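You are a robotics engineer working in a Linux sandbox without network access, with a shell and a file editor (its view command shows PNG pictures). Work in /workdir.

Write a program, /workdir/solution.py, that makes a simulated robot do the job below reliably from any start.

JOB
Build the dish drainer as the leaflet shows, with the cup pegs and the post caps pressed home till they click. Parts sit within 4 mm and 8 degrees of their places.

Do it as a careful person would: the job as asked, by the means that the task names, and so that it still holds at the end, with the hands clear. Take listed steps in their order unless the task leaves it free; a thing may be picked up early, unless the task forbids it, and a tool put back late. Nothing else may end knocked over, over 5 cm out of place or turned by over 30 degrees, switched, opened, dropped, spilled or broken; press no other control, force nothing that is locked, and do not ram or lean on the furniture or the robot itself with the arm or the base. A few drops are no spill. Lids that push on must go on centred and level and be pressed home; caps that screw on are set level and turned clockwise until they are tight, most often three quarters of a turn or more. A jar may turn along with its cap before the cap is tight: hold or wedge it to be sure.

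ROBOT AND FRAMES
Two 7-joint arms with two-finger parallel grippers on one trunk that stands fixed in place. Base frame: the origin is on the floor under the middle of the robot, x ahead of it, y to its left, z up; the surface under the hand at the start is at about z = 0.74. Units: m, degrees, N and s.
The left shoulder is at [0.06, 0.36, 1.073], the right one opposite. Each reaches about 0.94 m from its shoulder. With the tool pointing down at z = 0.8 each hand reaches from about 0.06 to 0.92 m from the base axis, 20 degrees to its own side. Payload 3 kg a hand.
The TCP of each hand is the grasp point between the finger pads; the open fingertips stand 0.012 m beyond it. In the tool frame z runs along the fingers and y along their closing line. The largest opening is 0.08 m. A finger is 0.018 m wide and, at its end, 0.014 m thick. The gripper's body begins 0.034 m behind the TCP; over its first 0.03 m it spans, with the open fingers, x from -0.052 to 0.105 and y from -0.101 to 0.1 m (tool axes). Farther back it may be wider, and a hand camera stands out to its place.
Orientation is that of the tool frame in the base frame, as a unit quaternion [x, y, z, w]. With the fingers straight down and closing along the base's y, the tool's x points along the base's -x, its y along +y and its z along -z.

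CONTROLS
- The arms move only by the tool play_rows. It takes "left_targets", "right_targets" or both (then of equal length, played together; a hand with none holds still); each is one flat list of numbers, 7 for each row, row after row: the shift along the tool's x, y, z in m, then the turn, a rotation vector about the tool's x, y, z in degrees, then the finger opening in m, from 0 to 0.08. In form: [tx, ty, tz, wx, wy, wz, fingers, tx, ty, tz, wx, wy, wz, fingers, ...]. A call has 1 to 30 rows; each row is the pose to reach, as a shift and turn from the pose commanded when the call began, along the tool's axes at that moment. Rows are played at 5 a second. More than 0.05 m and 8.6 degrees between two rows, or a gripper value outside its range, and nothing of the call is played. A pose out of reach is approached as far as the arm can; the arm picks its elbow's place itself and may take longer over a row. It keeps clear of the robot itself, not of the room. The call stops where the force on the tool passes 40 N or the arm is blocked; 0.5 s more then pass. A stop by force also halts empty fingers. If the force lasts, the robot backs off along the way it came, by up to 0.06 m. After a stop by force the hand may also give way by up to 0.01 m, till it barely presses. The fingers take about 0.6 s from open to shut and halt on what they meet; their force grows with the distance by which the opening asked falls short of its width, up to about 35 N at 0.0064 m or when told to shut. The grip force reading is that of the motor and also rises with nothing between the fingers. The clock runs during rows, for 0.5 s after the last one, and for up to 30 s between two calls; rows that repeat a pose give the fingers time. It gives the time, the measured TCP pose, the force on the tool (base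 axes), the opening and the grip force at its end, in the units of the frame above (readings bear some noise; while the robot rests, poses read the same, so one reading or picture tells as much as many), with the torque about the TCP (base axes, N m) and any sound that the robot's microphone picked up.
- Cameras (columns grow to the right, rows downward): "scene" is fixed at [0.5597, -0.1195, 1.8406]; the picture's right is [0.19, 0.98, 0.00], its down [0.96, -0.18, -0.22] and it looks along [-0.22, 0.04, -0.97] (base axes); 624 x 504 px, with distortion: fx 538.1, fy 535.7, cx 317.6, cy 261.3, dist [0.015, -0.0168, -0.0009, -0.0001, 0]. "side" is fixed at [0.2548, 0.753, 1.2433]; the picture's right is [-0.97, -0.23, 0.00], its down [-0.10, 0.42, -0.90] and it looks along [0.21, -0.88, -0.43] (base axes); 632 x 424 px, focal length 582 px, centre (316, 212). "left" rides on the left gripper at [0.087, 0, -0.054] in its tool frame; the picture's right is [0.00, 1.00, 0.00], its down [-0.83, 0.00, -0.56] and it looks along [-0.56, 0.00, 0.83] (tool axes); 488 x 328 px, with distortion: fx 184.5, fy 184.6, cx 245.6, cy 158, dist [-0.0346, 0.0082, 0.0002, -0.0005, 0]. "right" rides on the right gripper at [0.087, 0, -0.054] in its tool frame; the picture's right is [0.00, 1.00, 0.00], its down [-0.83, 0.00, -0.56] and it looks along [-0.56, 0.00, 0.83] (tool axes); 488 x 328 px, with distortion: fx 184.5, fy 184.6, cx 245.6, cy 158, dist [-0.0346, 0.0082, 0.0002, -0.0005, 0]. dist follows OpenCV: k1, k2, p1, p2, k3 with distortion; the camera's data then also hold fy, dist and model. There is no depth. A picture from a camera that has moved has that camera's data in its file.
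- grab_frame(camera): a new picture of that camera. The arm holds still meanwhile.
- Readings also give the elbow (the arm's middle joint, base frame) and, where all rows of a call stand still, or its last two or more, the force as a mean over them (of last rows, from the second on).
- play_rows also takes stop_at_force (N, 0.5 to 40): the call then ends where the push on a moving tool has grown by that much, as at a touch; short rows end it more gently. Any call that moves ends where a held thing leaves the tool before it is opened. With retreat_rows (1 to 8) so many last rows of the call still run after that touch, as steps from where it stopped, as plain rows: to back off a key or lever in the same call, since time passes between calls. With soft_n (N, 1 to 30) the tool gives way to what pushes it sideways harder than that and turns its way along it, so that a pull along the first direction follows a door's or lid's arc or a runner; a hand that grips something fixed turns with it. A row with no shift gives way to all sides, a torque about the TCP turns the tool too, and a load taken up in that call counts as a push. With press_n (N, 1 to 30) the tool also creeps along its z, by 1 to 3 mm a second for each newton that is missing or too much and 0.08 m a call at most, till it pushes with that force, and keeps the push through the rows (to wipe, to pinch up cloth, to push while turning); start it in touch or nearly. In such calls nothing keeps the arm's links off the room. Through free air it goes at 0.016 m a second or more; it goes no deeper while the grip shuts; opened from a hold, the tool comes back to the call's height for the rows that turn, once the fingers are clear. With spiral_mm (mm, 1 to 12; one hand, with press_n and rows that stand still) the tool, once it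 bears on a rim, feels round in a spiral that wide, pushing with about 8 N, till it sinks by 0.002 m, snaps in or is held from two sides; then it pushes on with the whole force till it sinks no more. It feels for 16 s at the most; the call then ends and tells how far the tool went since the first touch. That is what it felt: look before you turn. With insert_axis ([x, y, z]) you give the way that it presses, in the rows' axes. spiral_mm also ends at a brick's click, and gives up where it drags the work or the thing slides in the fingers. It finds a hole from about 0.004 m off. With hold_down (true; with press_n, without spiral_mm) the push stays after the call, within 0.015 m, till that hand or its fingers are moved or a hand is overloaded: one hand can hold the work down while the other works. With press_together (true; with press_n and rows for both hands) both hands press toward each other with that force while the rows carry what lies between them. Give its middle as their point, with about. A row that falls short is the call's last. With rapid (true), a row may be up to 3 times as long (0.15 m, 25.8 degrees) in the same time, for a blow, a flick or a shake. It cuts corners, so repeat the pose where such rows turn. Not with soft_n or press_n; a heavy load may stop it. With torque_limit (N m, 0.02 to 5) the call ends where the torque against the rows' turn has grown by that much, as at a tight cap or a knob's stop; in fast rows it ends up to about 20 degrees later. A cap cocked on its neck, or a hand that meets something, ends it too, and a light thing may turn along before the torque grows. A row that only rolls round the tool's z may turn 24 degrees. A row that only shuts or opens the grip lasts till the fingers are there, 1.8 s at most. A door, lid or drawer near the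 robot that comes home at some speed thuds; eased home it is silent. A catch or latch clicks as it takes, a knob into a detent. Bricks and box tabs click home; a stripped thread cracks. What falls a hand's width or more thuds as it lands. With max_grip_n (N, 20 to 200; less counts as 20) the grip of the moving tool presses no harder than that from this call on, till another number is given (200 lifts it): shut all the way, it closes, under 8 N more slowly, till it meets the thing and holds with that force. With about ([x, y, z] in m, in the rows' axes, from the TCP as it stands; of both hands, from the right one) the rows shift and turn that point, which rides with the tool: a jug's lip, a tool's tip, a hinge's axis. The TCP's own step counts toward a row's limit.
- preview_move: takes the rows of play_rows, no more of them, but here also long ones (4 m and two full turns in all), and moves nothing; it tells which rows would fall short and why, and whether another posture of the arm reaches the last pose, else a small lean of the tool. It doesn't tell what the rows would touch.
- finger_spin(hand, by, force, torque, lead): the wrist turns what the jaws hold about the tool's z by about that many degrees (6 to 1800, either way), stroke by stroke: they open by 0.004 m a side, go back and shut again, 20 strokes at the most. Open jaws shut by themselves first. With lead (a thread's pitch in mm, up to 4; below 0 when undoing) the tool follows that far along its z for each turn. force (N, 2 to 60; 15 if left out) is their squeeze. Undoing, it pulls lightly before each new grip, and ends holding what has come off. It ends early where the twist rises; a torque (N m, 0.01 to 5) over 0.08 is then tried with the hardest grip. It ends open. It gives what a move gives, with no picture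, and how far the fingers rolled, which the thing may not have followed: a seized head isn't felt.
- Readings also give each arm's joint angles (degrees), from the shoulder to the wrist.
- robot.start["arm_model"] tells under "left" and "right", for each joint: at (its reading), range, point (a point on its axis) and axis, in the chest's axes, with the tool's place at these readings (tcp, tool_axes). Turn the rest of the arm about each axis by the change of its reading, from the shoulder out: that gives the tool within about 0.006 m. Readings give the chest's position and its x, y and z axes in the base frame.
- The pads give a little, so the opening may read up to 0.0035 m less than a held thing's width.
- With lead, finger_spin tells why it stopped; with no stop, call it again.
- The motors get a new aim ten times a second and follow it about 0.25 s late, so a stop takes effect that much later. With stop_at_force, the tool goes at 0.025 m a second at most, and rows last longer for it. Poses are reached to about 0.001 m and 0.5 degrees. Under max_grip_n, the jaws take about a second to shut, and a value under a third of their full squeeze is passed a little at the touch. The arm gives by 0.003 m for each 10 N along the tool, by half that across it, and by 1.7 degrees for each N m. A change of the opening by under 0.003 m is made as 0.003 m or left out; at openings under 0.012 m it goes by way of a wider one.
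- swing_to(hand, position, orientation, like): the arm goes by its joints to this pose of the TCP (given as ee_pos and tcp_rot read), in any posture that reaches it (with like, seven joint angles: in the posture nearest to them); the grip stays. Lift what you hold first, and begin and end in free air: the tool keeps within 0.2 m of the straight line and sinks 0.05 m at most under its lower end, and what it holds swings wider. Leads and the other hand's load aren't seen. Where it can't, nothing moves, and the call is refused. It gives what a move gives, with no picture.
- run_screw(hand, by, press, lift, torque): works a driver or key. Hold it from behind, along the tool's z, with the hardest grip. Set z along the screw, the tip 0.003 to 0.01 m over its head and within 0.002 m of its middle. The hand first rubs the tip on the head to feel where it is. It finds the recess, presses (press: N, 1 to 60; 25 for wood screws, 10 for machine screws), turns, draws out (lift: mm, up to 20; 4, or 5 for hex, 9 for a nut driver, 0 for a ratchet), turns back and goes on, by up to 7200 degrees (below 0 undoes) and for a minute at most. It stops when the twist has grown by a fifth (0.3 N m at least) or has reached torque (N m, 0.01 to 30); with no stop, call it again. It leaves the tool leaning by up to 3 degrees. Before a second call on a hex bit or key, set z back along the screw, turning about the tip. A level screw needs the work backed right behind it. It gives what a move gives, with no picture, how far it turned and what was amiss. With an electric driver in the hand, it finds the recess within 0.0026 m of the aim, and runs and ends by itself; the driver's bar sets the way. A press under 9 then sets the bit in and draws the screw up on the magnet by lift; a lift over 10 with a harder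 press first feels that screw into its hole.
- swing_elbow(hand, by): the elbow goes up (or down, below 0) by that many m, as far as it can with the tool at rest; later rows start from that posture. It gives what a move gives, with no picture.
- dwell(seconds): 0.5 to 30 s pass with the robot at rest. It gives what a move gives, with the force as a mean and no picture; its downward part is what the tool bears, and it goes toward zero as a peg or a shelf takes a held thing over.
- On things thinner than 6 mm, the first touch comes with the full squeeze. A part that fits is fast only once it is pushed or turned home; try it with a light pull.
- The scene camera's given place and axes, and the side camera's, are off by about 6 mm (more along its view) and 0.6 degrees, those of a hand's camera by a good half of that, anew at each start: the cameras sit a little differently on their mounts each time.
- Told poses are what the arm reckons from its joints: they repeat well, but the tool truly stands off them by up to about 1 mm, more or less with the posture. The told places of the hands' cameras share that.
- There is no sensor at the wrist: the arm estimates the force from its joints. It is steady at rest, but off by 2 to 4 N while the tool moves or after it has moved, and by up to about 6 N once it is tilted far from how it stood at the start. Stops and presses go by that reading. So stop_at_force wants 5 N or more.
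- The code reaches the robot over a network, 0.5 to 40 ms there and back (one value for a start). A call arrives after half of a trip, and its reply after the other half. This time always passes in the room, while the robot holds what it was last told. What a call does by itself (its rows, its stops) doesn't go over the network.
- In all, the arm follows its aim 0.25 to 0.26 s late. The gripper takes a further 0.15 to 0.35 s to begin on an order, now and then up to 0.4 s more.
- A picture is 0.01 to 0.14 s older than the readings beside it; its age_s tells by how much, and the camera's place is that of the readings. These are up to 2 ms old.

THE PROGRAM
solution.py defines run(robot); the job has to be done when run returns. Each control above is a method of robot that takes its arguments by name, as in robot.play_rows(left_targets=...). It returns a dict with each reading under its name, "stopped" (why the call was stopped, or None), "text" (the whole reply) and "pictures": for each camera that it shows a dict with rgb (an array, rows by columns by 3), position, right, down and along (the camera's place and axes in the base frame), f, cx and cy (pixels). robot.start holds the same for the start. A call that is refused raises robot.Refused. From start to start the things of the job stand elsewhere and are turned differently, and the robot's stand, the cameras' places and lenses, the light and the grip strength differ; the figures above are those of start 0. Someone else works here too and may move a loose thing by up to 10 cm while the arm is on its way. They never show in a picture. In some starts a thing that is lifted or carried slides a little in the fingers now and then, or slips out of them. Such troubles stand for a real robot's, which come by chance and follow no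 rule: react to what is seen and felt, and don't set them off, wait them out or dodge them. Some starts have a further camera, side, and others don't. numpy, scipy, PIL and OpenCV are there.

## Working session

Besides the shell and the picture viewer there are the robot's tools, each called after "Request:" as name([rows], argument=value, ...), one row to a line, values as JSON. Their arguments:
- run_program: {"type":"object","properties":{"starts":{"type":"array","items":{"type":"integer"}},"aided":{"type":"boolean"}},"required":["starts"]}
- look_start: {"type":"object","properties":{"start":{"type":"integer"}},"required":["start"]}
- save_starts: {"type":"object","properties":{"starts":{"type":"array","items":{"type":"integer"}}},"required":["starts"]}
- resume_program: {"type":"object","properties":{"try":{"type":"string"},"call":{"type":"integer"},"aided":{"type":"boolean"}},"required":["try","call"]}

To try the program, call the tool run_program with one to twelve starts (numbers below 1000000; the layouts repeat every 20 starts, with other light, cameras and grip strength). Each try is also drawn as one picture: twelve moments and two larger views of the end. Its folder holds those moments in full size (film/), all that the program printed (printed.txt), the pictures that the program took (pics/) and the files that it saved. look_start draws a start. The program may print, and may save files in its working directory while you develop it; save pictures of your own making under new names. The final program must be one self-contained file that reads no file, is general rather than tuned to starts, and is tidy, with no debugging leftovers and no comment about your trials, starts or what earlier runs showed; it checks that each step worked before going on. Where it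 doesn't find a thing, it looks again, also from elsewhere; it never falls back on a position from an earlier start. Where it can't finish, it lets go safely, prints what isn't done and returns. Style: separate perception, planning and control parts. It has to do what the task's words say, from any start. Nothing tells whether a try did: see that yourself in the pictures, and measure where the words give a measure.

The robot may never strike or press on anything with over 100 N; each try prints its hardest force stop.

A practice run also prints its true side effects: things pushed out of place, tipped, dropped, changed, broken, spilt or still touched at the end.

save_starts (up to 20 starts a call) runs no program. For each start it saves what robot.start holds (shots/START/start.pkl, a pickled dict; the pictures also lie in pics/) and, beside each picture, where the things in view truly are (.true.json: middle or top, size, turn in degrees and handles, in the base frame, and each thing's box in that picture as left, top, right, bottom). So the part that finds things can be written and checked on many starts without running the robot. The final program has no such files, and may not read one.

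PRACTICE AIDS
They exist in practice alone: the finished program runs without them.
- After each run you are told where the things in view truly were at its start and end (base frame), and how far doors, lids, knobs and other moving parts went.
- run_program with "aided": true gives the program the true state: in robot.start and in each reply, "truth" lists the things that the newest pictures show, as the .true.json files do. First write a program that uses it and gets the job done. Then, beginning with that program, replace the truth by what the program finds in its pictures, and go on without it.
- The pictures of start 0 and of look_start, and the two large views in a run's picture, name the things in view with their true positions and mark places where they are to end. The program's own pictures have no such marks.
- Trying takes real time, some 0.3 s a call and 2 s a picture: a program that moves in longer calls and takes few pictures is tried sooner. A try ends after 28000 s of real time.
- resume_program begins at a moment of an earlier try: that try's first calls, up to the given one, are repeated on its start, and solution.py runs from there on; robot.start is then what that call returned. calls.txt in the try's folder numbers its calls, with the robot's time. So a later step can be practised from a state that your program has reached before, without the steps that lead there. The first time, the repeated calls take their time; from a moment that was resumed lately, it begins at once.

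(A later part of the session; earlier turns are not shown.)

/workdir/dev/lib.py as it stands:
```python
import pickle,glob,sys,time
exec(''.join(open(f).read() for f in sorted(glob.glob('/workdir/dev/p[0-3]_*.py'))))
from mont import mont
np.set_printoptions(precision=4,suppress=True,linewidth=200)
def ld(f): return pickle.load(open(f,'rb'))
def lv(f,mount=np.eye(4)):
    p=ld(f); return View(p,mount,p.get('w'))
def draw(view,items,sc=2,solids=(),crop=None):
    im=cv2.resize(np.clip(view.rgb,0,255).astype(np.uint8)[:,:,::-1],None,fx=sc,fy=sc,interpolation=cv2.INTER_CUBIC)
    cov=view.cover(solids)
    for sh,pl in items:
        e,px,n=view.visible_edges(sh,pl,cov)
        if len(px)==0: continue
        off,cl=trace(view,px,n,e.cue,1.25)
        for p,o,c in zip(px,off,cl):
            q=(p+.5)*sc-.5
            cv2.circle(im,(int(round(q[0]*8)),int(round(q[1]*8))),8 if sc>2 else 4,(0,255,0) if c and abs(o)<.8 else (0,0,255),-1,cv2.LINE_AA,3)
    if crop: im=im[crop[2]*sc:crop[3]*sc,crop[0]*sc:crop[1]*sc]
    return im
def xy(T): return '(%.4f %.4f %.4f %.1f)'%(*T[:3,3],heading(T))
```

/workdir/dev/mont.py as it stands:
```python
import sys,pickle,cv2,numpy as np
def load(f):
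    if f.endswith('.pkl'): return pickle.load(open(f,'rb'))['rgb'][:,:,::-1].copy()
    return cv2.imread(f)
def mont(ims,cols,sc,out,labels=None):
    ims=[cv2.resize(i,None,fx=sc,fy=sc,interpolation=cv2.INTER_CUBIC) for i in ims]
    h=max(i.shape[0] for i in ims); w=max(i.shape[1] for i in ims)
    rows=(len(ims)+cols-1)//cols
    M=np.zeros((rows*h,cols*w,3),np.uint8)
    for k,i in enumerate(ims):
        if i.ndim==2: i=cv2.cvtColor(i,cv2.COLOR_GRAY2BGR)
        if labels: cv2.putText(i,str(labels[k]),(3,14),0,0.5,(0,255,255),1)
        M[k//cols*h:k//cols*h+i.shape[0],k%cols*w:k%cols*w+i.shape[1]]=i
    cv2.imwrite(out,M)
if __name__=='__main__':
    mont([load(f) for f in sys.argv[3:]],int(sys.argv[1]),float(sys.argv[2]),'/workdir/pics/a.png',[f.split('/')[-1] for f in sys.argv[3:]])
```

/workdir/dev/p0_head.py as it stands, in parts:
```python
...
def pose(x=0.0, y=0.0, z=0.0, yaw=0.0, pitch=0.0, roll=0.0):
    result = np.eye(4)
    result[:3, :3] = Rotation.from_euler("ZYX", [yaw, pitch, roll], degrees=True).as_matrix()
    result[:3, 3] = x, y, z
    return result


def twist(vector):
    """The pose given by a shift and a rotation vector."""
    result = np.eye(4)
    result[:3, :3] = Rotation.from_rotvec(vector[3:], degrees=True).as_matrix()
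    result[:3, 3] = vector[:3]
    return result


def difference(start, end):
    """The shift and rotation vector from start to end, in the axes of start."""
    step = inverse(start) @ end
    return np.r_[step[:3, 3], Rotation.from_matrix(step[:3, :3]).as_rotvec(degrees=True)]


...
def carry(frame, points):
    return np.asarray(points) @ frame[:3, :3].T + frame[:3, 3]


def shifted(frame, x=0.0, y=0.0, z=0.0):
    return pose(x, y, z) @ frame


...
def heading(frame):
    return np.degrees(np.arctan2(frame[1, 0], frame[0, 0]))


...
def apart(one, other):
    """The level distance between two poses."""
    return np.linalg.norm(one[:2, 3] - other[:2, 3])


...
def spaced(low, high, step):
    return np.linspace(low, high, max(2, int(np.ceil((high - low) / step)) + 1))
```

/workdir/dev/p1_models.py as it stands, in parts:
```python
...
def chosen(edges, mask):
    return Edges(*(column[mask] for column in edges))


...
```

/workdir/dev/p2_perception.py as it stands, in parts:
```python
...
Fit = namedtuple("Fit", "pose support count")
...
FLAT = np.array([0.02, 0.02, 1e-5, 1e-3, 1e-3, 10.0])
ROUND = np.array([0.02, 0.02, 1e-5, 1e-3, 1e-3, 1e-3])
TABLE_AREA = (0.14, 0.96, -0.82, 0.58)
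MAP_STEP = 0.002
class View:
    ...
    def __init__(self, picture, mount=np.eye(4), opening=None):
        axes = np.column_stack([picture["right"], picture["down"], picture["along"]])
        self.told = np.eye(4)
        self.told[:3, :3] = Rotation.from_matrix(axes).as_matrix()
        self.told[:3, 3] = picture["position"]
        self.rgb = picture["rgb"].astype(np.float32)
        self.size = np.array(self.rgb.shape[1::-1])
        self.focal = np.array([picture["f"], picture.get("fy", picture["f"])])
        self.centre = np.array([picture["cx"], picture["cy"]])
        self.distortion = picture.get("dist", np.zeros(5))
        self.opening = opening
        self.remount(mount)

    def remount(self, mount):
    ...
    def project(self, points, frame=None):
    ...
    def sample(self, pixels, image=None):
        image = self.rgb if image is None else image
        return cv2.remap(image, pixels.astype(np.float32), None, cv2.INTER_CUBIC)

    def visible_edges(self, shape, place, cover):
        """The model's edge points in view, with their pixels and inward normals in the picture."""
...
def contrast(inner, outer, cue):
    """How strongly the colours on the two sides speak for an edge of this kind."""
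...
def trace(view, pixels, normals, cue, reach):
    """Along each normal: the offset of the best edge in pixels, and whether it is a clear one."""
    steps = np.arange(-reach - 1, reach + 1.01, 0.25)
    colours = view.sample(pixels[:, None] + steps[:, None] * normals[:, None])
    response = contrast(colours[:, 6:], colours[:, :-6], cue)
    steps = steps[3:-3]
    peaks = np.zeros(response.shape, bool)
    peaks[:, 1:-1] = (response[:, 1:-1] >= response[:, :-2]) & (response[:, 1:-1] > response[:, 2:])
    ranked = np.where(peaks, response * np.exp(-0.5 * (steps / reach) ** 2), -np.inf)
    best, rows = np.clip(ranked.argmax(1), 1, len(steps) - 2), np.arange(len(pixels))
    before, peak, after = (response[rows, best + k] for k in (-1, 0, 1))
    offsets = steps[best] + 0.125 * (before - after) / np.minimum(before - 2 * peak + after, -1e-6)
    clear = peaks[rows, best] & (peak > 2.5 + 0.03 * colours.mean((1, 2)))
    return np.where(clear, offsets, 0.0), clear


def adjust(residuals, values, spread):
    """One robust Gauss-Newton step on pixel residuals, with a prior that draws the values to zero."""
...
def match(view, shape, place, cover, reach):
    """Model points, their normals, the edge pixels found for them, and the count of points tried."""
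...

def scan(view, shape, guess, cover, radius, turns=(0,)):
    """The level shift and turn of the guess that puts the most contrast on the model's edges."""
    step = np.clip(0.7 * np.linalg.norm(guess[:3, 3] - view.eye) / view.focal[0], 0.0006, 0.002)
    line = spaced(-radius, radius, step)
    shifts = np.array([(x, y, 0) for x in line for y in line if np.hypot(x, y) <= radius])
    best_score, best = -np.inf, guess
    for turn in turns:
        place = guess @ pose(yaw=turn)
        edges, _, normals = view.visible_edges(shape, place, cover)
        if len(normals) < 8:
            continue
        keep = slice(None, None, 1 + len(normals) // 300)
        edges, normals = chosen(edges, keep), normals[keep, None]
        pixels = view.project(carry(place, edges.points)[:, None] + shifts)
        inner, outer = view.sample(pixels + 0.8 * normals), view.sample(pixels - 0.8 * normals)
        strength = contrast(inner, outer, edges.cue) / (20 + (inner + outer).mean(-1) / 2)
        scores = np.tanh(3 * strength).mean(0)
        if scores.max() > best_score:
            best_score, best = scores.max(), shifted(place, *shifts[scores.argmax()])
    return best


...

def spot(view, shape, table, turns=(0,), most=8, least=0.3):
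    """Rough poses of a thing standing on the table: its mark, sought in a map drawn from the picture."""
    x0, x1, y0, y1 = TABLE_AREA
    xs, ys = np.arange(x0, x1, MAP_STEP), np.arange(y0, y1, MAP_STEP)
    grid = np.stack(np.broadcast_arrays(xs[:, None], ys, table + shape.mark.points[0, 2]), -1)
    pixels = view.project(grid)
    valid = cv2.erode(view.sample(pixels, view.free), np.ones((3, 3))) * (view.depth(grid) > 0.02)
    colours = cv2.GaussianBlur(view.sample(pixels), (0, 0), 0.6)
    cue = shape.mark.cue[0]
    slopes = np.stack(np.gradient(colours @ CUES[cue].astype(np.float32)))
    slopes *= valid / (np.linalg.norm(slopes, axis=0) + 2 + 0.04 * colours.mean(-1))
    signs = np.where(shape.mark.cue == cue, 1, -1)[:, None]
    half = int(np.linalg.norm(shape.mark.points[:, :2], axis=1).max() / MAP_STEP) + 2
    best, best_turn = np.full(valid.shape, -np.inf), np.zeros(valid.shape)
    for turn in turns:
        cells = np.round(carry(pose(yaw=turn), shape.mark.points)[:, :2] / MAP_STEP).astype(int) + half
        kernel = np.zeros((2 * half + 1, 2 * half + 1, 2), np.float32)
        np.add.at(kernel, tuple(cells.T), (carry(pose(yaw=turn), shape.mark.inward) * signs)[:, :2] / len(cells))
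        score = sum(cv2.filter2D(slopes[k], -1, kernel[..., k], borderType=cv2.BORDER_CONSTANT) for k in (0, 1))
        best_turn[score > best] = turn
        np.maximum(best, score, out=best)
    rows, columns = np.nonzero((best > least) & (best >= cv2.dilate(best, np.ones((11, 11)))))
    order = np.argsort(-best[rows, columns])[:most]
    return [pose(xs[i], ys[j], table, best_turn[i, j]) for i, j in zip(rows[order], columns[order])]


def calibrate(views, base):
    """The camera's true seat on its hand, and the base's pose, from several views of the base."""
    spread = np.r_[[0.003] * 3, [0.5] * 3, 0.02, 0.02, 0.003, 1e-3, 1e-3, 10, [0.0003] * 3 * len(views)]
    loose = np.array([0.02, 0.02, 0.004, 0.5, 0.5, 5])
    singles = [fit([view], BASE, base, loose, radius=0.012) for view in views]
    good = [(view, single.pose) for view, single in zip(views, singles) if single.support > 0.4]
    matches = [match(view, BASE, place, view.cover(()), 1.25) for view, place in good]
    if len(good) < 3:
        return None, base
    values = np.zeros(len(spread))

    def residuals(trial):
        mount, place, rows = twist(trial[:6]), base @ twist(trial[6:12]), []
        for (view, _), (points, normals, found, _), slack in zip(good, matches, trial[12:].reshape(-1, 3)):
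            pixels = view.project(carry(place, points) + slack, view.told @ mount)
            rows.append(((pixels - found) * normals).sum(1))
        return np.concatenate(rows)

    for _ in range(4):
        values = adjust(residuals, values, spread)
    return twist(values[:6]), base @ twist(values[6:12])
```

View /workdir/pics/a.png

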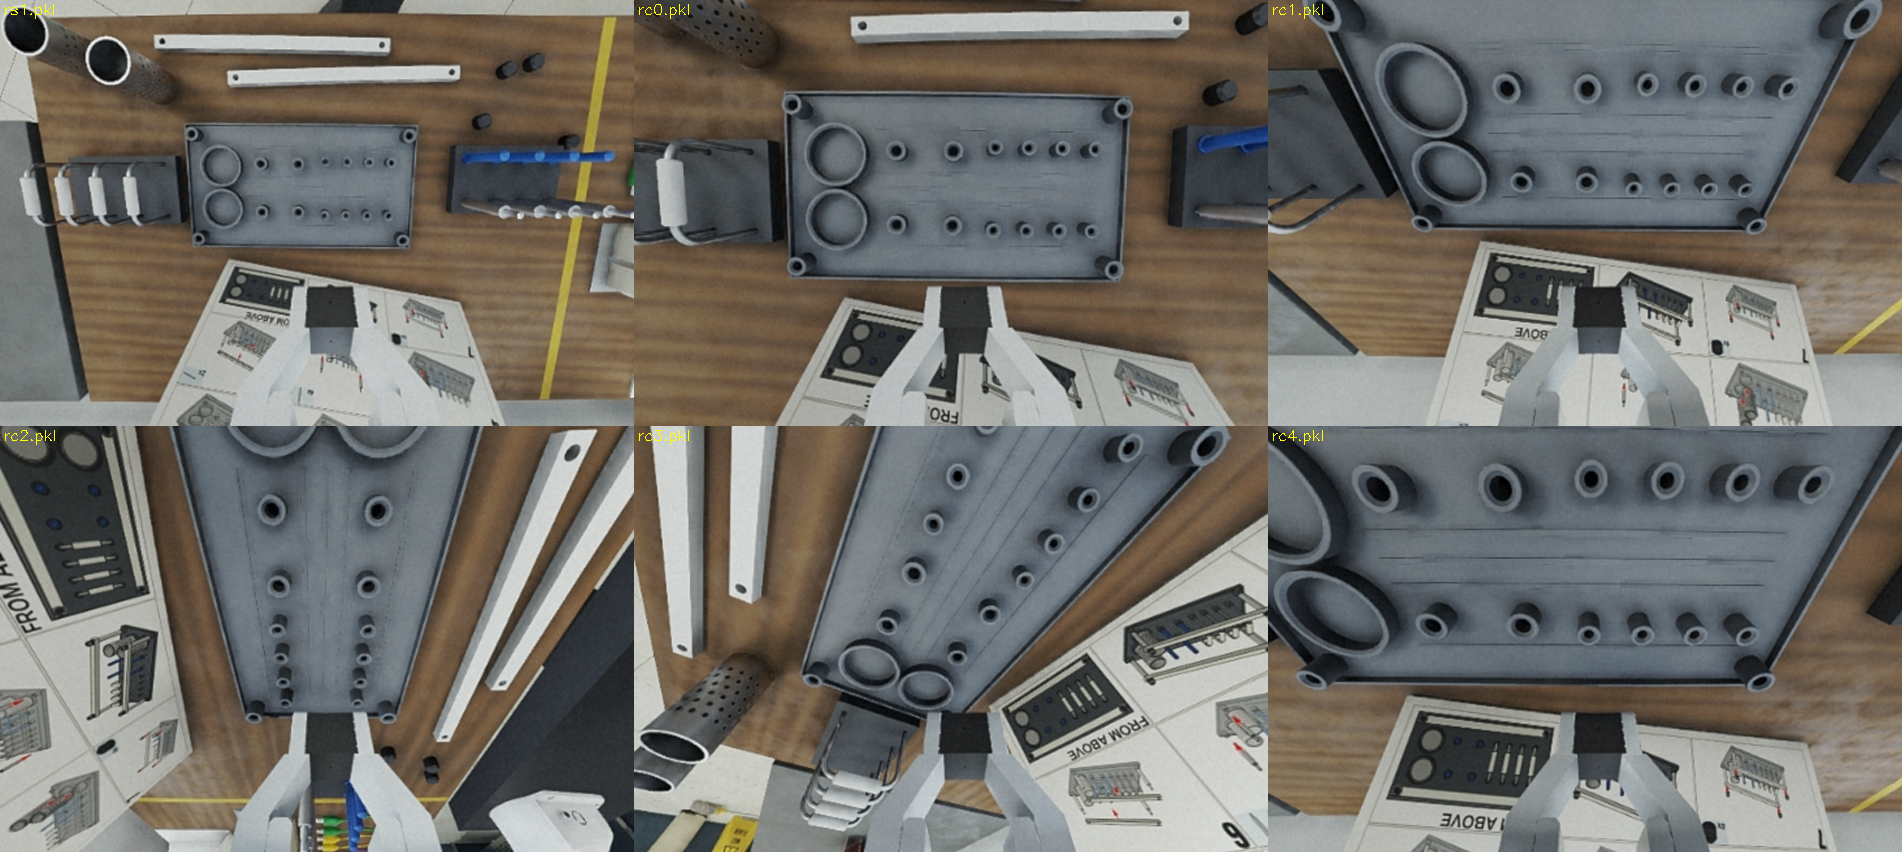

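```bash
cd /workdir/dev; python3 - <<'E'
s=open('p2_perception.py').read()
a=s.index('def scan('); b=s.index('def spot(')
s=s[:a]+'''def nudges(turns=(0,), heights=(0,)):
    return [pose(z=height, yaw=turn) for turn in turns for height in heights]


def scan(view, shape, guesses, cover, radius):
    """The guess, and its level shift, that puts the most contrast on the model's edges."""
    step = np.clip(0.7 * np.linalg.norm(guesses[0][:3, 3] - view.eye) / view.focal[0], 0.0006, 0.002)
    line = spaced(-radius, radius, step)
    shifts = np.array([(x, y, 0) for x in line for y in line if np.hypot(x, y) <= radius])
    best_score, best = -np.inf, guesses[0]
    for place in guesses:
        edges, _, normals = view.visible_edges(shape, place, cover)
        if len(normals) < 8:
            continue
        keep = slice(None, None, 1 + len(normals) // 200)
        edges, normals = chosen(edges, keep), normals[keep, None]
        pixels = view.project(carry(place, edges.points)[:, None] + shifts)
        inner, outer = view.sample(pixels + 0.8 * normals), view.sample(pixels - 0.8 * normals)
        strength = contrast(inner, outer, edges.cue) / (20 + (inner + outer).mean(-1) / 2)
        scores = np.tanh(3 * strength).mean(0)
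        if scores.max() > best_score:
            best_score, best = scores.max(), shifted(place, *shifts[scores.argmax()])
    return best


def fit(views, shape, guess, spread=None, solids=(), radius=0.0, variants=(np.eye(4),)):
    """Refine a pose on the pictures' edges. Support is the share of visible edge that agrees."""
    if spread is None:
        spread = FLAT if shape.symmetry else ROUND
    covers = [view.cover(solids) for view in views]
    if radius:
        guess = scan(views[0], shape, [guess @ variant for variant in variants], covers[0], radius)
    values = np.zeros(6)
    for reach in (2.5, 1.5, 1.25, 1.25):
        matches = [match(view, shape, guess @ twist(values), cover, reach)
                   for view, cover in zip(views, covers)]

        def residuals(trial):
            return np.concatenate([((view.project(carry(guess @ twist(trial), points)) - found) * normals).sum(1)
                                   for view, (points, normals, found, _) in zip(views, matches)])

        values = adjust(residuals, values, spread)
    tried = sum(entry[3] for entry in matches)
    return Fit(guess @ twist(values), (np.abs(residuals(values)) < 0.8).sum() / max(tried, 1), tried)


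'''+s[b:s.index('def calibrate(')]+'''def calibrate(views, base):
    """The camera's true seat on its hand and the base's pose, from several views; None if they disagree."""
    spread = np.r_[[0.004] * 3, [0.5] * 3, 0.02, 0.02, 0.003, 1e-3, 1e-3, 10, [0.0003] * 3 * len(views)]
    values = np.zeros(len(spread))
    for radius, variants in ((0.014, nudges((-1, 0, 1), spaced(-0.012, 0.012, 0.006))), (0.004, nudges())):
        place = base @ twist(values[6:12])
        singles = [fit([view], BASE, place, LOOSE, (), radius, variants) for view in views]
        bar = max(0.4, 0.75 * max(single.support for single in singles))
        matches = [(view, *match(view, BASE, single.pose, view.cover(()), 1.25)[:3])
                   for view, single in zip(views, singles) if single.support > bar]
        if len(matches) < 3:
            return None

        def residuals(trial):
            mount, place = twist(trial[:6]), base @ twist(trial[6:12])
            return np.concatenate([
                ((view.project(carry(place, points) + slack, view.told @ mount) - found) * normals).sum(1)
                for (view, points, normals, found), slack in zip(matches, trial[12:].reshape(-1, 3))])

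        for _ in range(4):
            values = adjust(residuals, values, spread)
        for view in views:
            view.remount(twist(values[:6]))
    if np.abs(values[12:]).max() > 0.0015:
        return None
    return twist(values[:6]), base @ twist(values[6:12])
'''
s=s.replace("TABLE_AREA =","LOOSE = np.array([0.02, 0.02, 0.006, 0.7, 0.7, 5.0])\nTABLE_AREA =")
open('p2_perception.py','w').write(s)
E
cat > t1.py <<'E'
from lib import *
cal={}
for i in range(10):
    D=f'../runs/006_start{i}/'; T=ld(D+'truth.pkl'); tb=[t for t in T if t['name']=='drainer base'][0]
    t=time.time(); v=lv(D+'rs1.pkl')
    c=spot(v,BASE,.74,range(-90,90,3),3); t1=time.time()-t
    fs=[fit([v],BASE,g@pose(yaw=k),LOOSE,radius=.012,variants=nudges((-1.5,0,1.5),(-.008,0,.008))) for g in c[:2] for k in(0,180)]
    b=max(fs,key=lambda f:f.support); bp=pose(*b.pose[:2,3],.74,heading(b.pose))
    print(i,tb['centre'],tb['yaw']+90,[round(float(f.support),2) for f in fs],xy(b.pose),round(t1,1),round(time.time()-t,1))
    for s in 'rl':
        V=[lv(D+s+n+'.pkl') for n in['c0','c1','c2','c3','c4']]
        t=time.time(); m,bb=calibrate(V,bp); d=difference(np.eye(4),m); cal[i,s]=m,bb
        fs=[fit([v],BASE,bb) for v in V]
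        print('   ',s,xy(bb),np.round(d[:3]*1e3,1),np.round(d[3:],2),[round(float(f.support),2) for f in fs],np.round([apart(f.pose,bb)*1e3 for f in fs],2),round(time.time()-t,1))
pickle.dump(cal,open('cal.pkl','wb'))
E
python3 t1.py
```

```text
0 [0.497, -0.105, 0.755] -1.0 [0.81, 0.27, 0.33, 0.19] (0.4923 -0.1082 0.7415 -1.2) 2.4 2.7
    r (0.4959 -0.1048 0.7393 -1.3) [ 2.  -0.2  1.2] [-0.43  0.16  0.11] [0.83, 0.92, 0.92, 0.93, 0.89] [0.12 0.18 0.02 0.03 0.12] 3.2
    l (0.4974 -0.1056 0.7413 -1.3) [1.2 1.4 1.2] [ 0.02 -0.03  0.12] [0.84, 0.91, 0.93, 0.9, 0.89] [0.36 0.38 0.11 0.13 0.32] 3.8
1 [0.498, -0.256, 0.755] -6.0 [0.52, 0.21, 0.14, 0.13] (0.4963 -0.2533 0.7423 -5.6) 2.9 3.3
    r (0.4971 -0.2548 0.7405 -5.0) [-1.   3.2  4.4] [ 0.53  0.06 -0.57] [0.58, 0.64, 0.59, 0.69, 0.78] [0.25 0.35 0.08 0.08 0.32] 3.6
    l (0.4984 -0.2560 0.7410 -5.4) [2.5 1.  6.3] [ 0.38  0.18 -0.17] [0.73, 0.8, 0.76, 0.81, 0.89] [0.21 0.24 0.04 0.04 0.11] 2.4
2 [0.5, -0.155, 0.755] 5.0 [0.77, 0.29, 0.3, 0.19] (0.5038 -0.1600 0.7345 4.6) 2.8 3.3
    r (0.4993 -0.1564 0.7397 4.8) [ 1.4 -2.7 -6.1] [ 0.17  0.29 -0.23] [0.79, 0.87, 0.83, 0.86, 0.84] [0.03 0.11 0.03 0.1  0.16] 3.5
    l (0.5000 -0.1556 0.7407 4.8) [-3.5  3.4 -0.1] [0.05 0.47 0.24] [0.79, 0.84, 0.82, 0.81, 0.84] [0.03 0.06 0.07 0.11 0.18] 3.5
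3 [0.535, -0.078, 0.755] -2.0 [0.72, 0.2, 0.27, 0.24] (0.5317 -0.0799 0.7386 -2.1) 2.6 3.0
    r (0.5347 -0.0792 0.7395 -2.2) [-0.2  1.  -2.3] [-0.3   0.08  0.16] [0.74, 0.86, 0.82, 0.84, 0.86] [0.03 0.15 0.07 0.02 0.14] 3.4
    l (0.5362 -0.0772 0.7405 -2.1) [-0.5 -2.2 -1.2] [ 0.39  0.04 -0.21] [0.75, 0.85, 0.89, 0.79, 0.87] [0.13 0.09 0.09 0.08 0.21] 3.4
4 [0.514, -0.183, 0.755] -1.0 [0.74, 0.26, 0.73, 0.26] (0.5140 -0.1798 0.7501 -0.7) 2.7 3.1
    r (0.5151 -0.1827 0.7404 -0.6) [-3.4  0.6  9.2] [ 0.13  0.03 -0.05] [0.8, 0.9, 0.87, 0.9, 0.88] [0.2  0.22 0.11 0.07 0.14] 4.3
    l (0.5143 -0.1829 0.7394 -0.7) [ 2.2  2.3 -2.7] [ 0.19 -0.22 -0.06] [0.74, 0.87, 0.85, 0.8, 0.87] [0.32 0.09 0.12 0.05 0.19] 3.7
5 [0.495, -0.157, 0.755] 1.0 [0.87, 0.29, 0.36, 0.22] (0.4946 -0.1539 0.7412 0.9) 2.6 3.1
    r (0.4941 -0.1562 0.7401 0.7) [-2.1 -0.1  0.7] [ 0.08 -0.07  0.2 ] [0.87, 0.93, 0.93, 0.94, 0.89] [0.06 0.05 0.06 0.16 0.09] 3.9
    l (0.4949 -0.1574 0.7407 0.8) [ 2.6  0.1 -1. ] [-0.08  0.    0.26] [0.77, 0.9, 0.87, 0.81, 0.85] [0.17 0.07 0.11 0.12 0.17] 5.2
6 [0.487, -0.127, 0.755] -2.0 [0.68, 0.23, 0.31, 0.22] (0.4853 -0.1266 0.7470 -1.7) 2.7 3.1
    r (0.4885 -0.1277 0.7400 -1.4) [-0.6  3.9  5.8] [ 0.23 -0.03 -0.22] [0.69, 0.82, 0.72, 0.8, 0.81] [0.18 0.06 0.14 0.06 0.12] 3.9
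    l (0.4876 -0.1261 0.7402 -1.6) [-0.3  0.2  0.4] [ 0.04 -0.1   0.26] [0.85, 0.9, 0.86, 0.85, 0.85] [0.14 0.5  0.3  0.27 0.14] 3.9
7 [0.497, -0.096, 0.755] 5.0 [0.53, 0.18, 0.2, 0.17] (0.4943 -0.0984 0.7436 5.2) 2.8 3.2
    r (0.4978 -0.0965 0.7407 5.6) [2.6 3.6 1.3] [ 0.12  0.01 -0.58] [0.6, 0.66, 0.63, 0.68, 0.76] [0.15 0.16 0.15 0.25 0.11] 2.7
    l (0.4967 -0.0952 0.7404 5.7) [3.1 2.9 1.5] [ 0.14 -0.05 -0.15] [0.8, 0.87, 0.85, 0.8, 0.84] [0.35 0.2  0.11 0.26 0.17] 3.2
8 [0.598, -0.052, 0.755] -5.0 [0.75, 0.22, 0.31, 0.14] (0.5970 -0.0541 0.7430 -5.1) 2.6 3.0
    r (0.5989 -0.0515 0.7393 -5.0) [1.7 0.5 2.2] [-0.09  0.   -0.1 ] [0.82, 0.87, 0.84, 0.89, 0.88] [0.26 0.23 0.1  0.22 0.17] 2.8
    l (0.5977 -0.0520 0.7407 -5.0) [ 3.  -1.3  2.9] [ 0.03  0.05 -0.12] [0.8, 0.89, 0.9, 0.85, 0.87] [0.06 0.07 0.07 0.12 0.09] 3.1
9 [0.527, -0.247, 0.755] -2.0 [0.85, 0.29, 0.18, 0.19] (0.5289 -0.2482 0.7322 -1.7) 3.1 3.5
    r (0.5255 -0.2476 0.7386 -1.6) [ 0.6 -1.6 -6.8] [ 0.18 -0.   -0.14] [0.84, 0.94, 0.92, 0.94, 0.88] [0.11 0.09 0.07 0.19 0.13] 3.9
    l (0.5269 -0.2472 0.7409 -1.6) [ 3.1  2.3 -0.3] [0.01 0.4  0.11] [0.68, 0.71, 0.69, 0.64, 0.81] [0.09 0.16 0.16 0.22 0.33] 2.2
```

```bash
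cd /workdir/dev; cat > t2.py <<'E'
from lib import *
cal=ld('cal.pkl')
def assembly(name,plate,*kinds):
    return [(k,p) for k in kinds for p in IN_RACK[k]]
for i in map(int,sys.argv[1:]):
    D=f'../runs/006_start{i}/'; T=ld(D+'truth.pkl')
    V=[lv(D+n+'.pkl',cal[i,n[0]][0]) for n in('rs0','rs1','ls0','ls1')]
    print('==',i)
    for sh,turns,nm in((RACK,range(-90,90,5),None),(POT,(0,),'cutlery pot'),(RAIL,range(-90,90,2),'side rail'),(CAP,(0,),'post cap')):
        t=time.time(); C=[]
        for v in V:
            for g in spot(v,sh,.74,turns,8):
                if all(apart(g,c)>.012 for c in C): C.append(g); 
        t1=time.time()-t
        out=[]
        for g in C:
            vs=sorted(V,key=lambda v:np.linalg.norm(v.eye-g[:3,3]))[:2]
            f=fit(vs,sh,g,radius=.006,variants=nudges((-2,-1,0,1,2)) if sh.symmetry else nudges())
            out.append(f)
        out.sort(key=lambda f:-f.support)
        print(sh.name,round(t1,1),round(time.time()-t,1),len(C),[np.round(t['centre'][:2],3).tolist() for t in T if t['name']==nm])
        print('   ',' '.join('(%.3f %.3f %.0f|%.2f %d)'%(*f.pose[:2,3],heading(f.pose),f.support,f.count) for f in out[:7]))
E
python3 t2.py 0 1 4 7
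```

```text
== 0
rack 6.6 7.1 20 []
    (0.500 0.199 -0|0.80 228) (0.514 -0.420 0|0.77 228) (0.514 -0.428 0|0.60 228) (0.448 -0.199 -1|0.55 228) (0.514 -0.488 0|0.53 228) (0.539 -0.201 -1|0.52 228) (0.544 -0.012 -1|0.52 228)
cutlery pot 0.5 0.7 9 [[0.367, -0.387], [0.418, -0.504]]
    (0.416 -0.504 0|0.94 344) (0.365 -0.387 -0|0.92 344) (0.463 -0.215 0|0.51 344) (0.516 -0.216 -0|0.48 344) (0.517 -0.197 0|0.45 344) (0.462 -0.195 -0|0.34 344) (0.461 -0.280 0|0.24 344)
side rail 15.0 15.6 20 [[0.293, -0.209], [0.338, -0.111]]
    (0.337 -0.112 -1|0.99 394) (0.291 -0.210 3|0.97 394) (0.337 -0.126 -1|0.79 394) (0.337 -0.099 -1|0.78 394) (0.292 -0.223 3|0.75 394) (0.294 -0.270 3|0.65 394) (0.336 -0.175 -1|0.65 394)
post cap 0.4 0.8 26 [[0.371, 0.18]]
    (0.370 0.180 0|1.00 104) (0.419 0.186 0|1.00 104) (0.386 0.124 0|1.00 104) (0.295 0.130 -0|0.98 104) (0.460 -0.103 0|0.63 104) (0.727 -0.058 -0|0.58 52) (0.534 -0.103 0|0.55 104)
== 1
rack 6.2 6.6 20 []
    (0.501 0.050 -0|0.77 228) (0.516 -0.567 -0|0.76 228) (0.533 -0.352 -5|0.52 228) (0.552 -0.165 -5|0.50 228) (0.627 0.373 1|0.46 228) (0.518 -0.590 1|0.45 212) (0.627 0.465 -1|0.44 185)
cutlery pot 0.4 0.6 8 [[0.402, -0.552], [0.314, -0.611]]
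    (0.315 -0.610 -0|0.65 171) (0.404 -0.550 0|0.57 285) (0.458 -0.391 -0|0.40 344) (0.512 -0.395 -0|0.39 344) (0.505 -0.314 0|0.28 344) (0.458 -0.332 0|0.26 344) (0.514 -0.336 0|0.24 344)
side rail 13.8 14.6 24 [[0.301, -0.244], [0.353, -0.26]]
    (0.300 -0.245 5|0.85 394) (0.299 -0.228 5|0.68 394) (0.299 -0.228 5|0.68 394) (0.298 -0.216 5|0.59 394) (0.351 -0.258 0|0.58 394) (0.674 -0.242 9|0.51 333) (0.293 -0.164 5|0.51 394)
post cap 0.4 0.9 29 [[0.357, 0.069]]
    (0.378 0.178 -0|0.94 104) (0.357 0.068 -0|0.93 104) (0.561 0.177 -0|0.77 104) (0.746 -0.231 -0|0.42 59) (0.702 -0.270 -0|0.42 104) (0.424 -0.083 -0|0.42 104) (0.729 -0.335 -0|0.42 93)
== 4
rack 6.0 6.5 21 []
    (0.501 0.151 -0|0.78 228) (0.518 -0.469 0|0.77 228) (0.518 -0.449 -0|0.62 228) (0.471 -0.088 -1|0.60 228) (0.518 -0.423 -0|0.59 228) (0.518 -0.499 0|0.55 228) (0.469 -0.277 -1|0.55 228)
cutlery pot 0.4 0.6 8 [[0.354, -0.404], [0.32, -0.498]]
    (0.322 -0.498 -0|0.93 311) (0.356 -0.404 -0|0.90 344) (0.534 -0.278 0|0.40 344) (0.533 -0.338 0|0.38 344) (0.534 -0.259 -0|0.36 344) (0.480 -0.278 0|0.32 344) (0.480 -0.337 -0|0.32 344)
side rail 14.2 14.9 23 [[0.295, -0.224], [0.341, -0.115]]
    (0.342 -0.115 1|0.97 394) (0.297 -0.224 -1|0.97 394) (0.297 -0.211 -1|0.76 394) (0.296 -0.240 -1|0.74 394) (0.297 -0.190 -1|0.71 394) (0.340 -0.077 1|0.70 394) (0.342 -0.145 1|0.69 394)
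post cap 0.4 0.9 26 [[0.408, 0.106]]
    (0.408 0.107 -0|0.99 104) (0.603 -0.013 0|0.59 104) (0.551 -0.182 -0|0.58 104) (0.567 -0.139 0|0.55 104) (0.554 -0.238 -0|0.52 104) (0.475 -0.238 -0|0.52 104) (0.471 -0.187 0|0.47 104)
== 7
rack 6.1 6.6 21 []
    (0.500 0.201 0|0.78 228) (0.516 -0.419 -0|0.74 228) (0.516 -0.409 -0|0.62 228) (0.516 -0.436 -0|0.57 228) (0.461 -0.195 5|0.55 228) (0.552 -0.186 6|0.54 228) (0.699 -0.012 5|0.53 129)
cutlery pot 0.5 0.7 8 [[0.403, -0.408], [0.355, -0.49]]
    (0.356 -0.491 0|0.66 344) (0.404 -0.409 -0|0.64 344) (0.478 -0.211 0|0.52 344) (0.529 -0.184 -0|0.48 344) (0.531 -0.206 -0|0.47 344) (0.470 -0.190 0|0.27 344) (0.538 -0.136 -0|0.25 344)
side rail 14.7 15.4 20 [[0.311, -0.085], [0.353, -0.11]]
    (0.311 -0.085 -2|0.95 394) (0.352 -0.110 0|0.82 394) (0.311 -0.055 -2|0.68 394) (0.310 -0.121 -2|0.64 394) (0.353 -0.126 0|0.63 394) (0.667 -0.150 5|0.60 290) (0.313 0.007 -2|0.59 394)
post cap 0.4 0.7 23 [[0.362, 0.132]]
    (0.404 0.340 0|0.96 104) (0.361 0.132 0|0.93 104) (0.668 0.124 -0|0.93 72) (0.463 -0.154 -0|0.57 104) (0.520 0.050 0|0.54 104) (0.540 -0.148 -0|0.49 104) (0.549 0.103 -0|0.46 104)
```

```bash
cd /workdir/dev; cat > t3.py <<'E'
from lib import *
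cal=ld('cal.pkl'); i=1
D=f'../runs/006_start{i}/'
V=[lv(D+n+'.pkl',cal[i,n[0]][0]) for n in('rs0','rs1','ls0','ls1')]
it=[(POT,pose(.315,-.610,.74)),(POT,pose(.403,-.551,.74)),(RAIL,pose(.300,-.245,.74,5)),(RAIL,pose(.352,-.259,.74,0))]
a=draw(V[0],it,4,crop=(130,0,488,130)); b=draw(V[0],[],4,crop=(130,0,488,130))
mont([a,b],1,1,'../pics/a.png')
E
python3 t3.py
```

```text
Traceback (most recent call last):
  File "/workdir/dev/t3.py", line 7, in <module>
    mont([a,b],1,1,'../pics/a.png')
    ~~~~^^^^^^^^^^^^^^^^^^^^^^^^^^^
  File "/workdir/dev/mont.py", line 6, in mont
    ims=[cv2.resize(i,None,fx=sc,fy=sc,interpolation=cv2.INTER_CUBIC) for i in ims]
         ~~~~~~~~~~^^^^^^^^^^^^^^^^^^^^^^^^^^^^^^^^^^^^^^^^^^^^^^^^^^
cv2.error: OpenCV(4.12.0) /io/opencv/modules/imgproc/src/resize.cpp:4208: error: (-215:Assertion failed) !ssize.empty() in function 'resize'
```

View /workdir/pics/a.png

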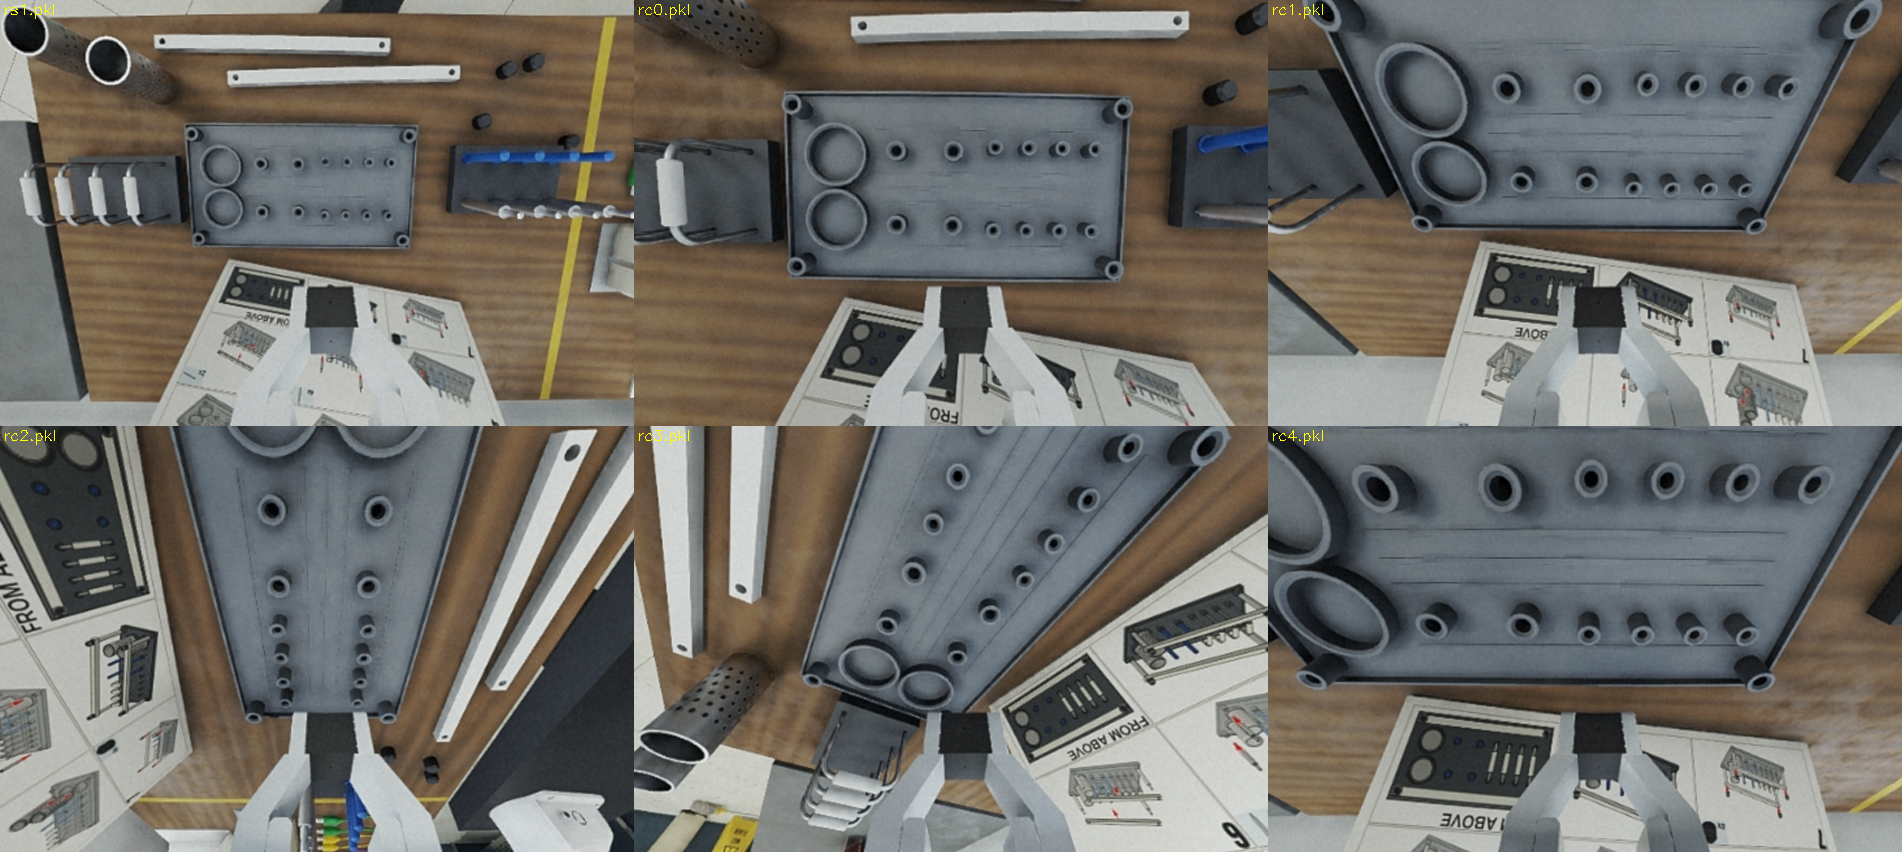

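```bash
cd /workdir/dev; sed -i 's/crop=(130,0,488,130)/crop=(130,488,0,130)/g' t3.py; python3 t3.py
```

```text
(no output)
```

View /workdir/pics/a.png

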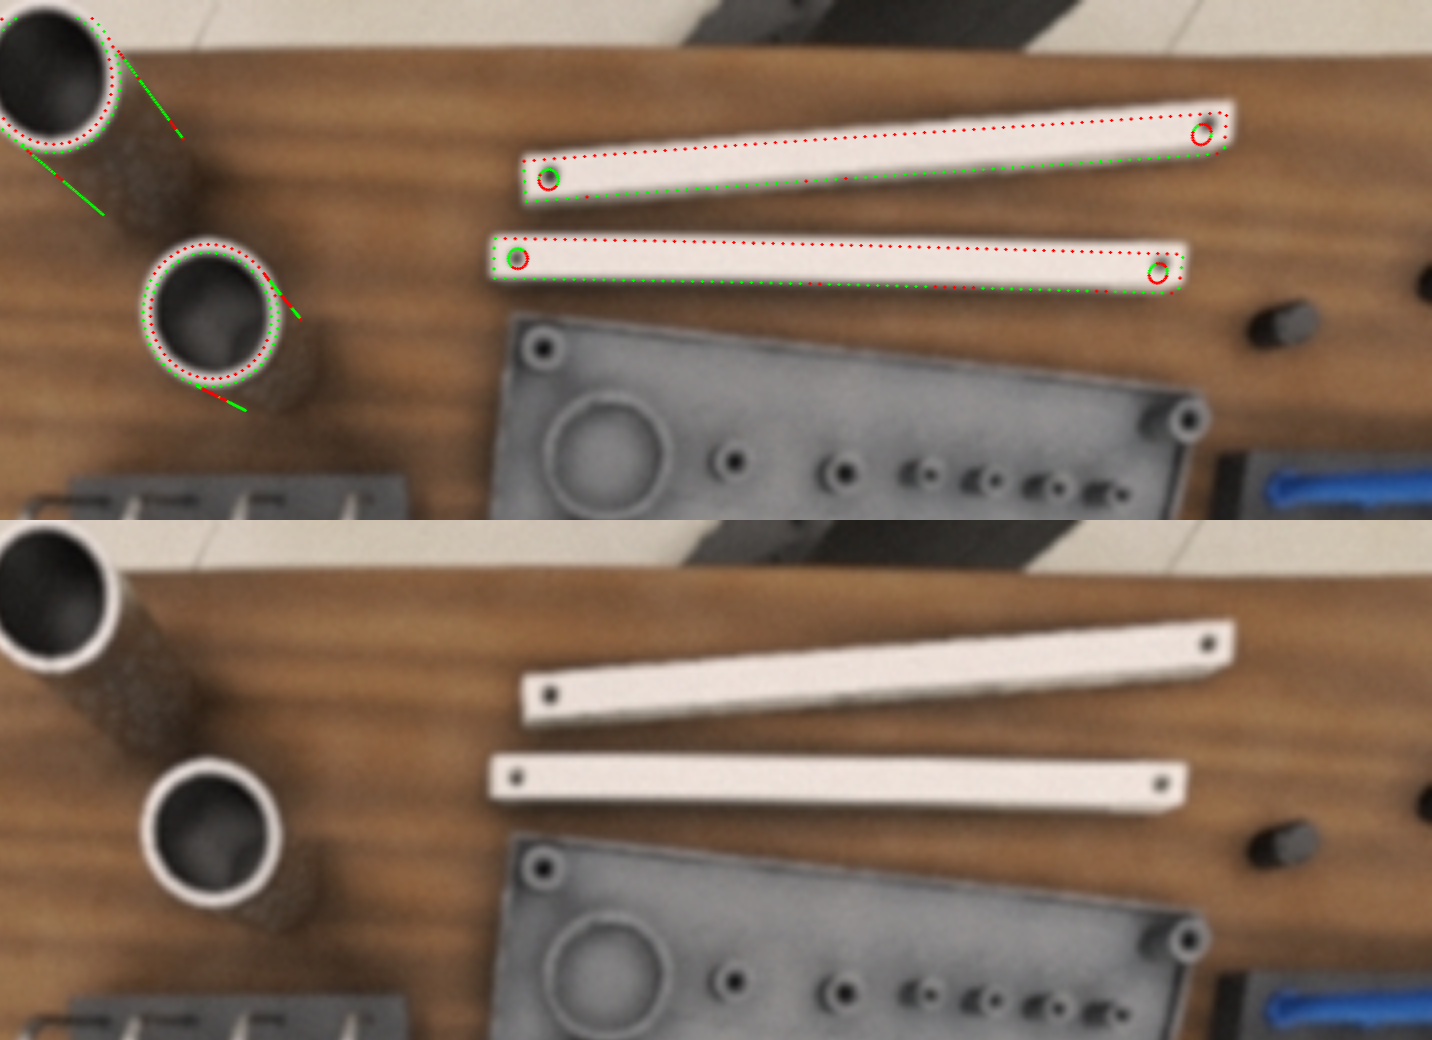

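```bash
cd /workdir/dev; python3 - <<'E'
s=open('p2_perception.py').read()
s=s.replace('''    colours = view.sample(pixels[:, None] + steps[:, None] * normals[:, None])
    response = contrast(colours[:, 6:], colours[:, :-6], cue)
''','''    light = view.sample(pixels[:, None] + steps[:, None] * normals[:, None], view.light)
    level = np.maximum(light.mean((1, 2)), 1e-4)
    response = contrast(light[:, 6:], light[:, :-6], cue) / (GAMMA * level[:, None])
''')
s=s.replace("(peak > 2.5 + 0.03 * colours.mean((1, 2)))","(peak > 0.03 + 0.01 / level ** (1 / GAMMA))")
s=s.replace("np.minimum(before - 2 * peak + after, -1e-6)","np.minimum(before - 2 * peak + after, -1e-9)")
s=s.replace('''        self.size = np''','''        self.light = (self.rgb / 255) ** GAMMA
        self.size = np''')
s=s.replace("TABLE_AREA =","GAMMA = 2.2\nTABLE_AREA =")
open('p2_perception.py','w').write(s)
E
python3 t1.py | grep -v "^[0-9]" | cut -c1-170; python3 t3.py
```

```text
    r (0.4959 -0.1048 0.7393 -1.3) [ 2.  -0.2  1.2] [-0.44  0.16  0.11] [0.91, 0.93, 0.96, 0.94, 0.9] [0.16 0.18 0.03 0.02 0.13] 4.0
    l (0.4974 -0.1056 0.7413 -1.3) [1.3 1.4 1.2] [ 0.   -0.03  0.15] [0.92, 0.94, 0.96, 0.94, 0.89] [0.32 0.36 0.12 0.13 0.3 ] 3.9
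    r (0.4972 -0.2549 0.7404 -5.1) [-1.   2.8  4.5] [ 0.43  0.06 -0.49] [0.77, 0.79, 0.73, 0.85, 0.86] [0.05 0.3  0.04 0.07 0.24] 3.8
    l (0.4987 -0.2560 0.7409 -5.3) [2.3 0.9 6.3] [ 0.35  0.25 -0.27] [0.87, 0.9, 0.87, 0.92, 0.92] [0.12 0.2  0.04 0.04 0.12] 2.7
    r (0.4994 -0.1564 0.7396 4.8) [ 1.4 -2.8 -6. ] [ 0.15  0.31 -0.24] [0.85, 0.89, 0.87, 0.89, 0.86] [0.06 0.13 0.03 0.12 0.17] 4.0
    l (0.5001 -0.1556 0.7406 4.8) [-3.6  3.4  0. ] [0.04 0.49 0.22] [0.85, 0.88, 0.86, 0.87, 0.83] [0.06 0.07 0.07 0.09 0.14] 3.9
    r (0.5347 -0.0792 0.7394 -2.3) [-0.1  0.8 -2.3] [-0.33  0.07  0.19] [0.86, 0.9, 0.89, 0.89, 0.88] [0.08 0.17 0.07 0.04 0.18] 3.7
    l (0.5363 -0.0772 0.7405 -2.1) [-0.5 -2.3 -1.1] [ 0.36  0.04 -0.22] [0.85, 0.9, 0.93, 0.85, 0.89] [0.11 0.09 0.06 0.09 0.17] 3.9
    r (0.5152 -0.1827 0.7404 -0.7) [-3.4  0.6  9.2] [ 0.12  0.03 -0.04] [0.89, 0.93, 0.92, 0.94, 0.88] [0.24 0.22 0.11 0.08 0.15] 3.8
    l (0.5144 -0.1829 0.7394 -0.6) [ 2.1  2.2 -2.7] [ 0.16 -0.17 -0.13] [0.87, 0.91, 0.92, 0.88, 0.88] [0.36 0.09 0.15 0.07 0.22] 3.4
    r (0.4941 -0.1562 0.7401 0.7) [-2.1 -0.1  0.7] [ 0.07 -0.08  0.21] [0.92, 0.93, 0.95, 0.93, 0.9] [0.07 0.06 0.08 0.14 0.12] 4.0
    l (0.4949 -0.1574 0.7407 0.8) [ 2.6  0.  -1. ] [-0.12  0.01  0.26] [0.91, 0.95, 0.94, 0.9, 0.88] [0.13 0.07 0.14 0.12 0.17] 3.7
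    r (0.4886 -0.1277 0.7400 -1.5) [-0.5  3.7  5.9] [ 0.18 -0.04 -0.19] [0.81, 0.88, 0.79, 0.86, 0.84] [0.26 0.03 0.17 0.08 0.08] 3.8
    l (0.4877 -0.1261 0.7401 -1.6) [-0.3  0.2  0.4] [ 0.03 -0.1   0.27] [0.89, 0.91, 0.88, 0.88, 0.86] [0.16 0.49 0.31 0.28 0.12] 4.0
    r (0.4980 -0.0966 0.7407 5.6) [2.8 3.4 1.3] [ 0.06 -0.   -0.65] [0.78, 0.79, 0.73, 0.82, 0.86] [0.22 0.24 0.18 0.23 0.07] 3.8
    l (0.4968 -0.0952 0.7404 5.7) [3.1 2.9 1.6] [ 0.13 -0.06 -0.13] [0.86, 0.9, 0.88, 0.87, 0.86] [0.29 0.19 0.14 0.28 0.24] 3.7
    r (0.5989 -0.0515 0.7393 -5.0) [1.7 0.3 2.3] [-0.13 -0.   -0.08] [0.9, 0.9, 0.9, 0.88, 0.9] [0.31 0.2  0.08 0.26 0.22] 4.0
    l (0.5977 -0.0520 0.7408 -5.0) [ 3.  -1.3  2.9] [ 0.02  0.05 -0.11] [0.89, 0.92, 0.9, 0.89, 0.89] [0.02 0.08 0.08 0.15 0.12] 3.7
    r (0.5255 -0.2476 0.7386 -1.6) [ 0.6 -1.6 -6.7] [ 0.18 -0.01 -0.12] [0.91, 0.96, 0.96, 0.95, 0.89] [0.08 0.12 0.06 0.17 0.16] 3.9
    l (0.5271 -0.2472 0.7409 -1.6) [ 3.1  2.3 -0.4] [-0.01  0.42  0.1 ] [0.88, 0.84, 0.8, 0.85, 0.88] [0.08 0.18 0.12 0.23 0.29] 2.4
```

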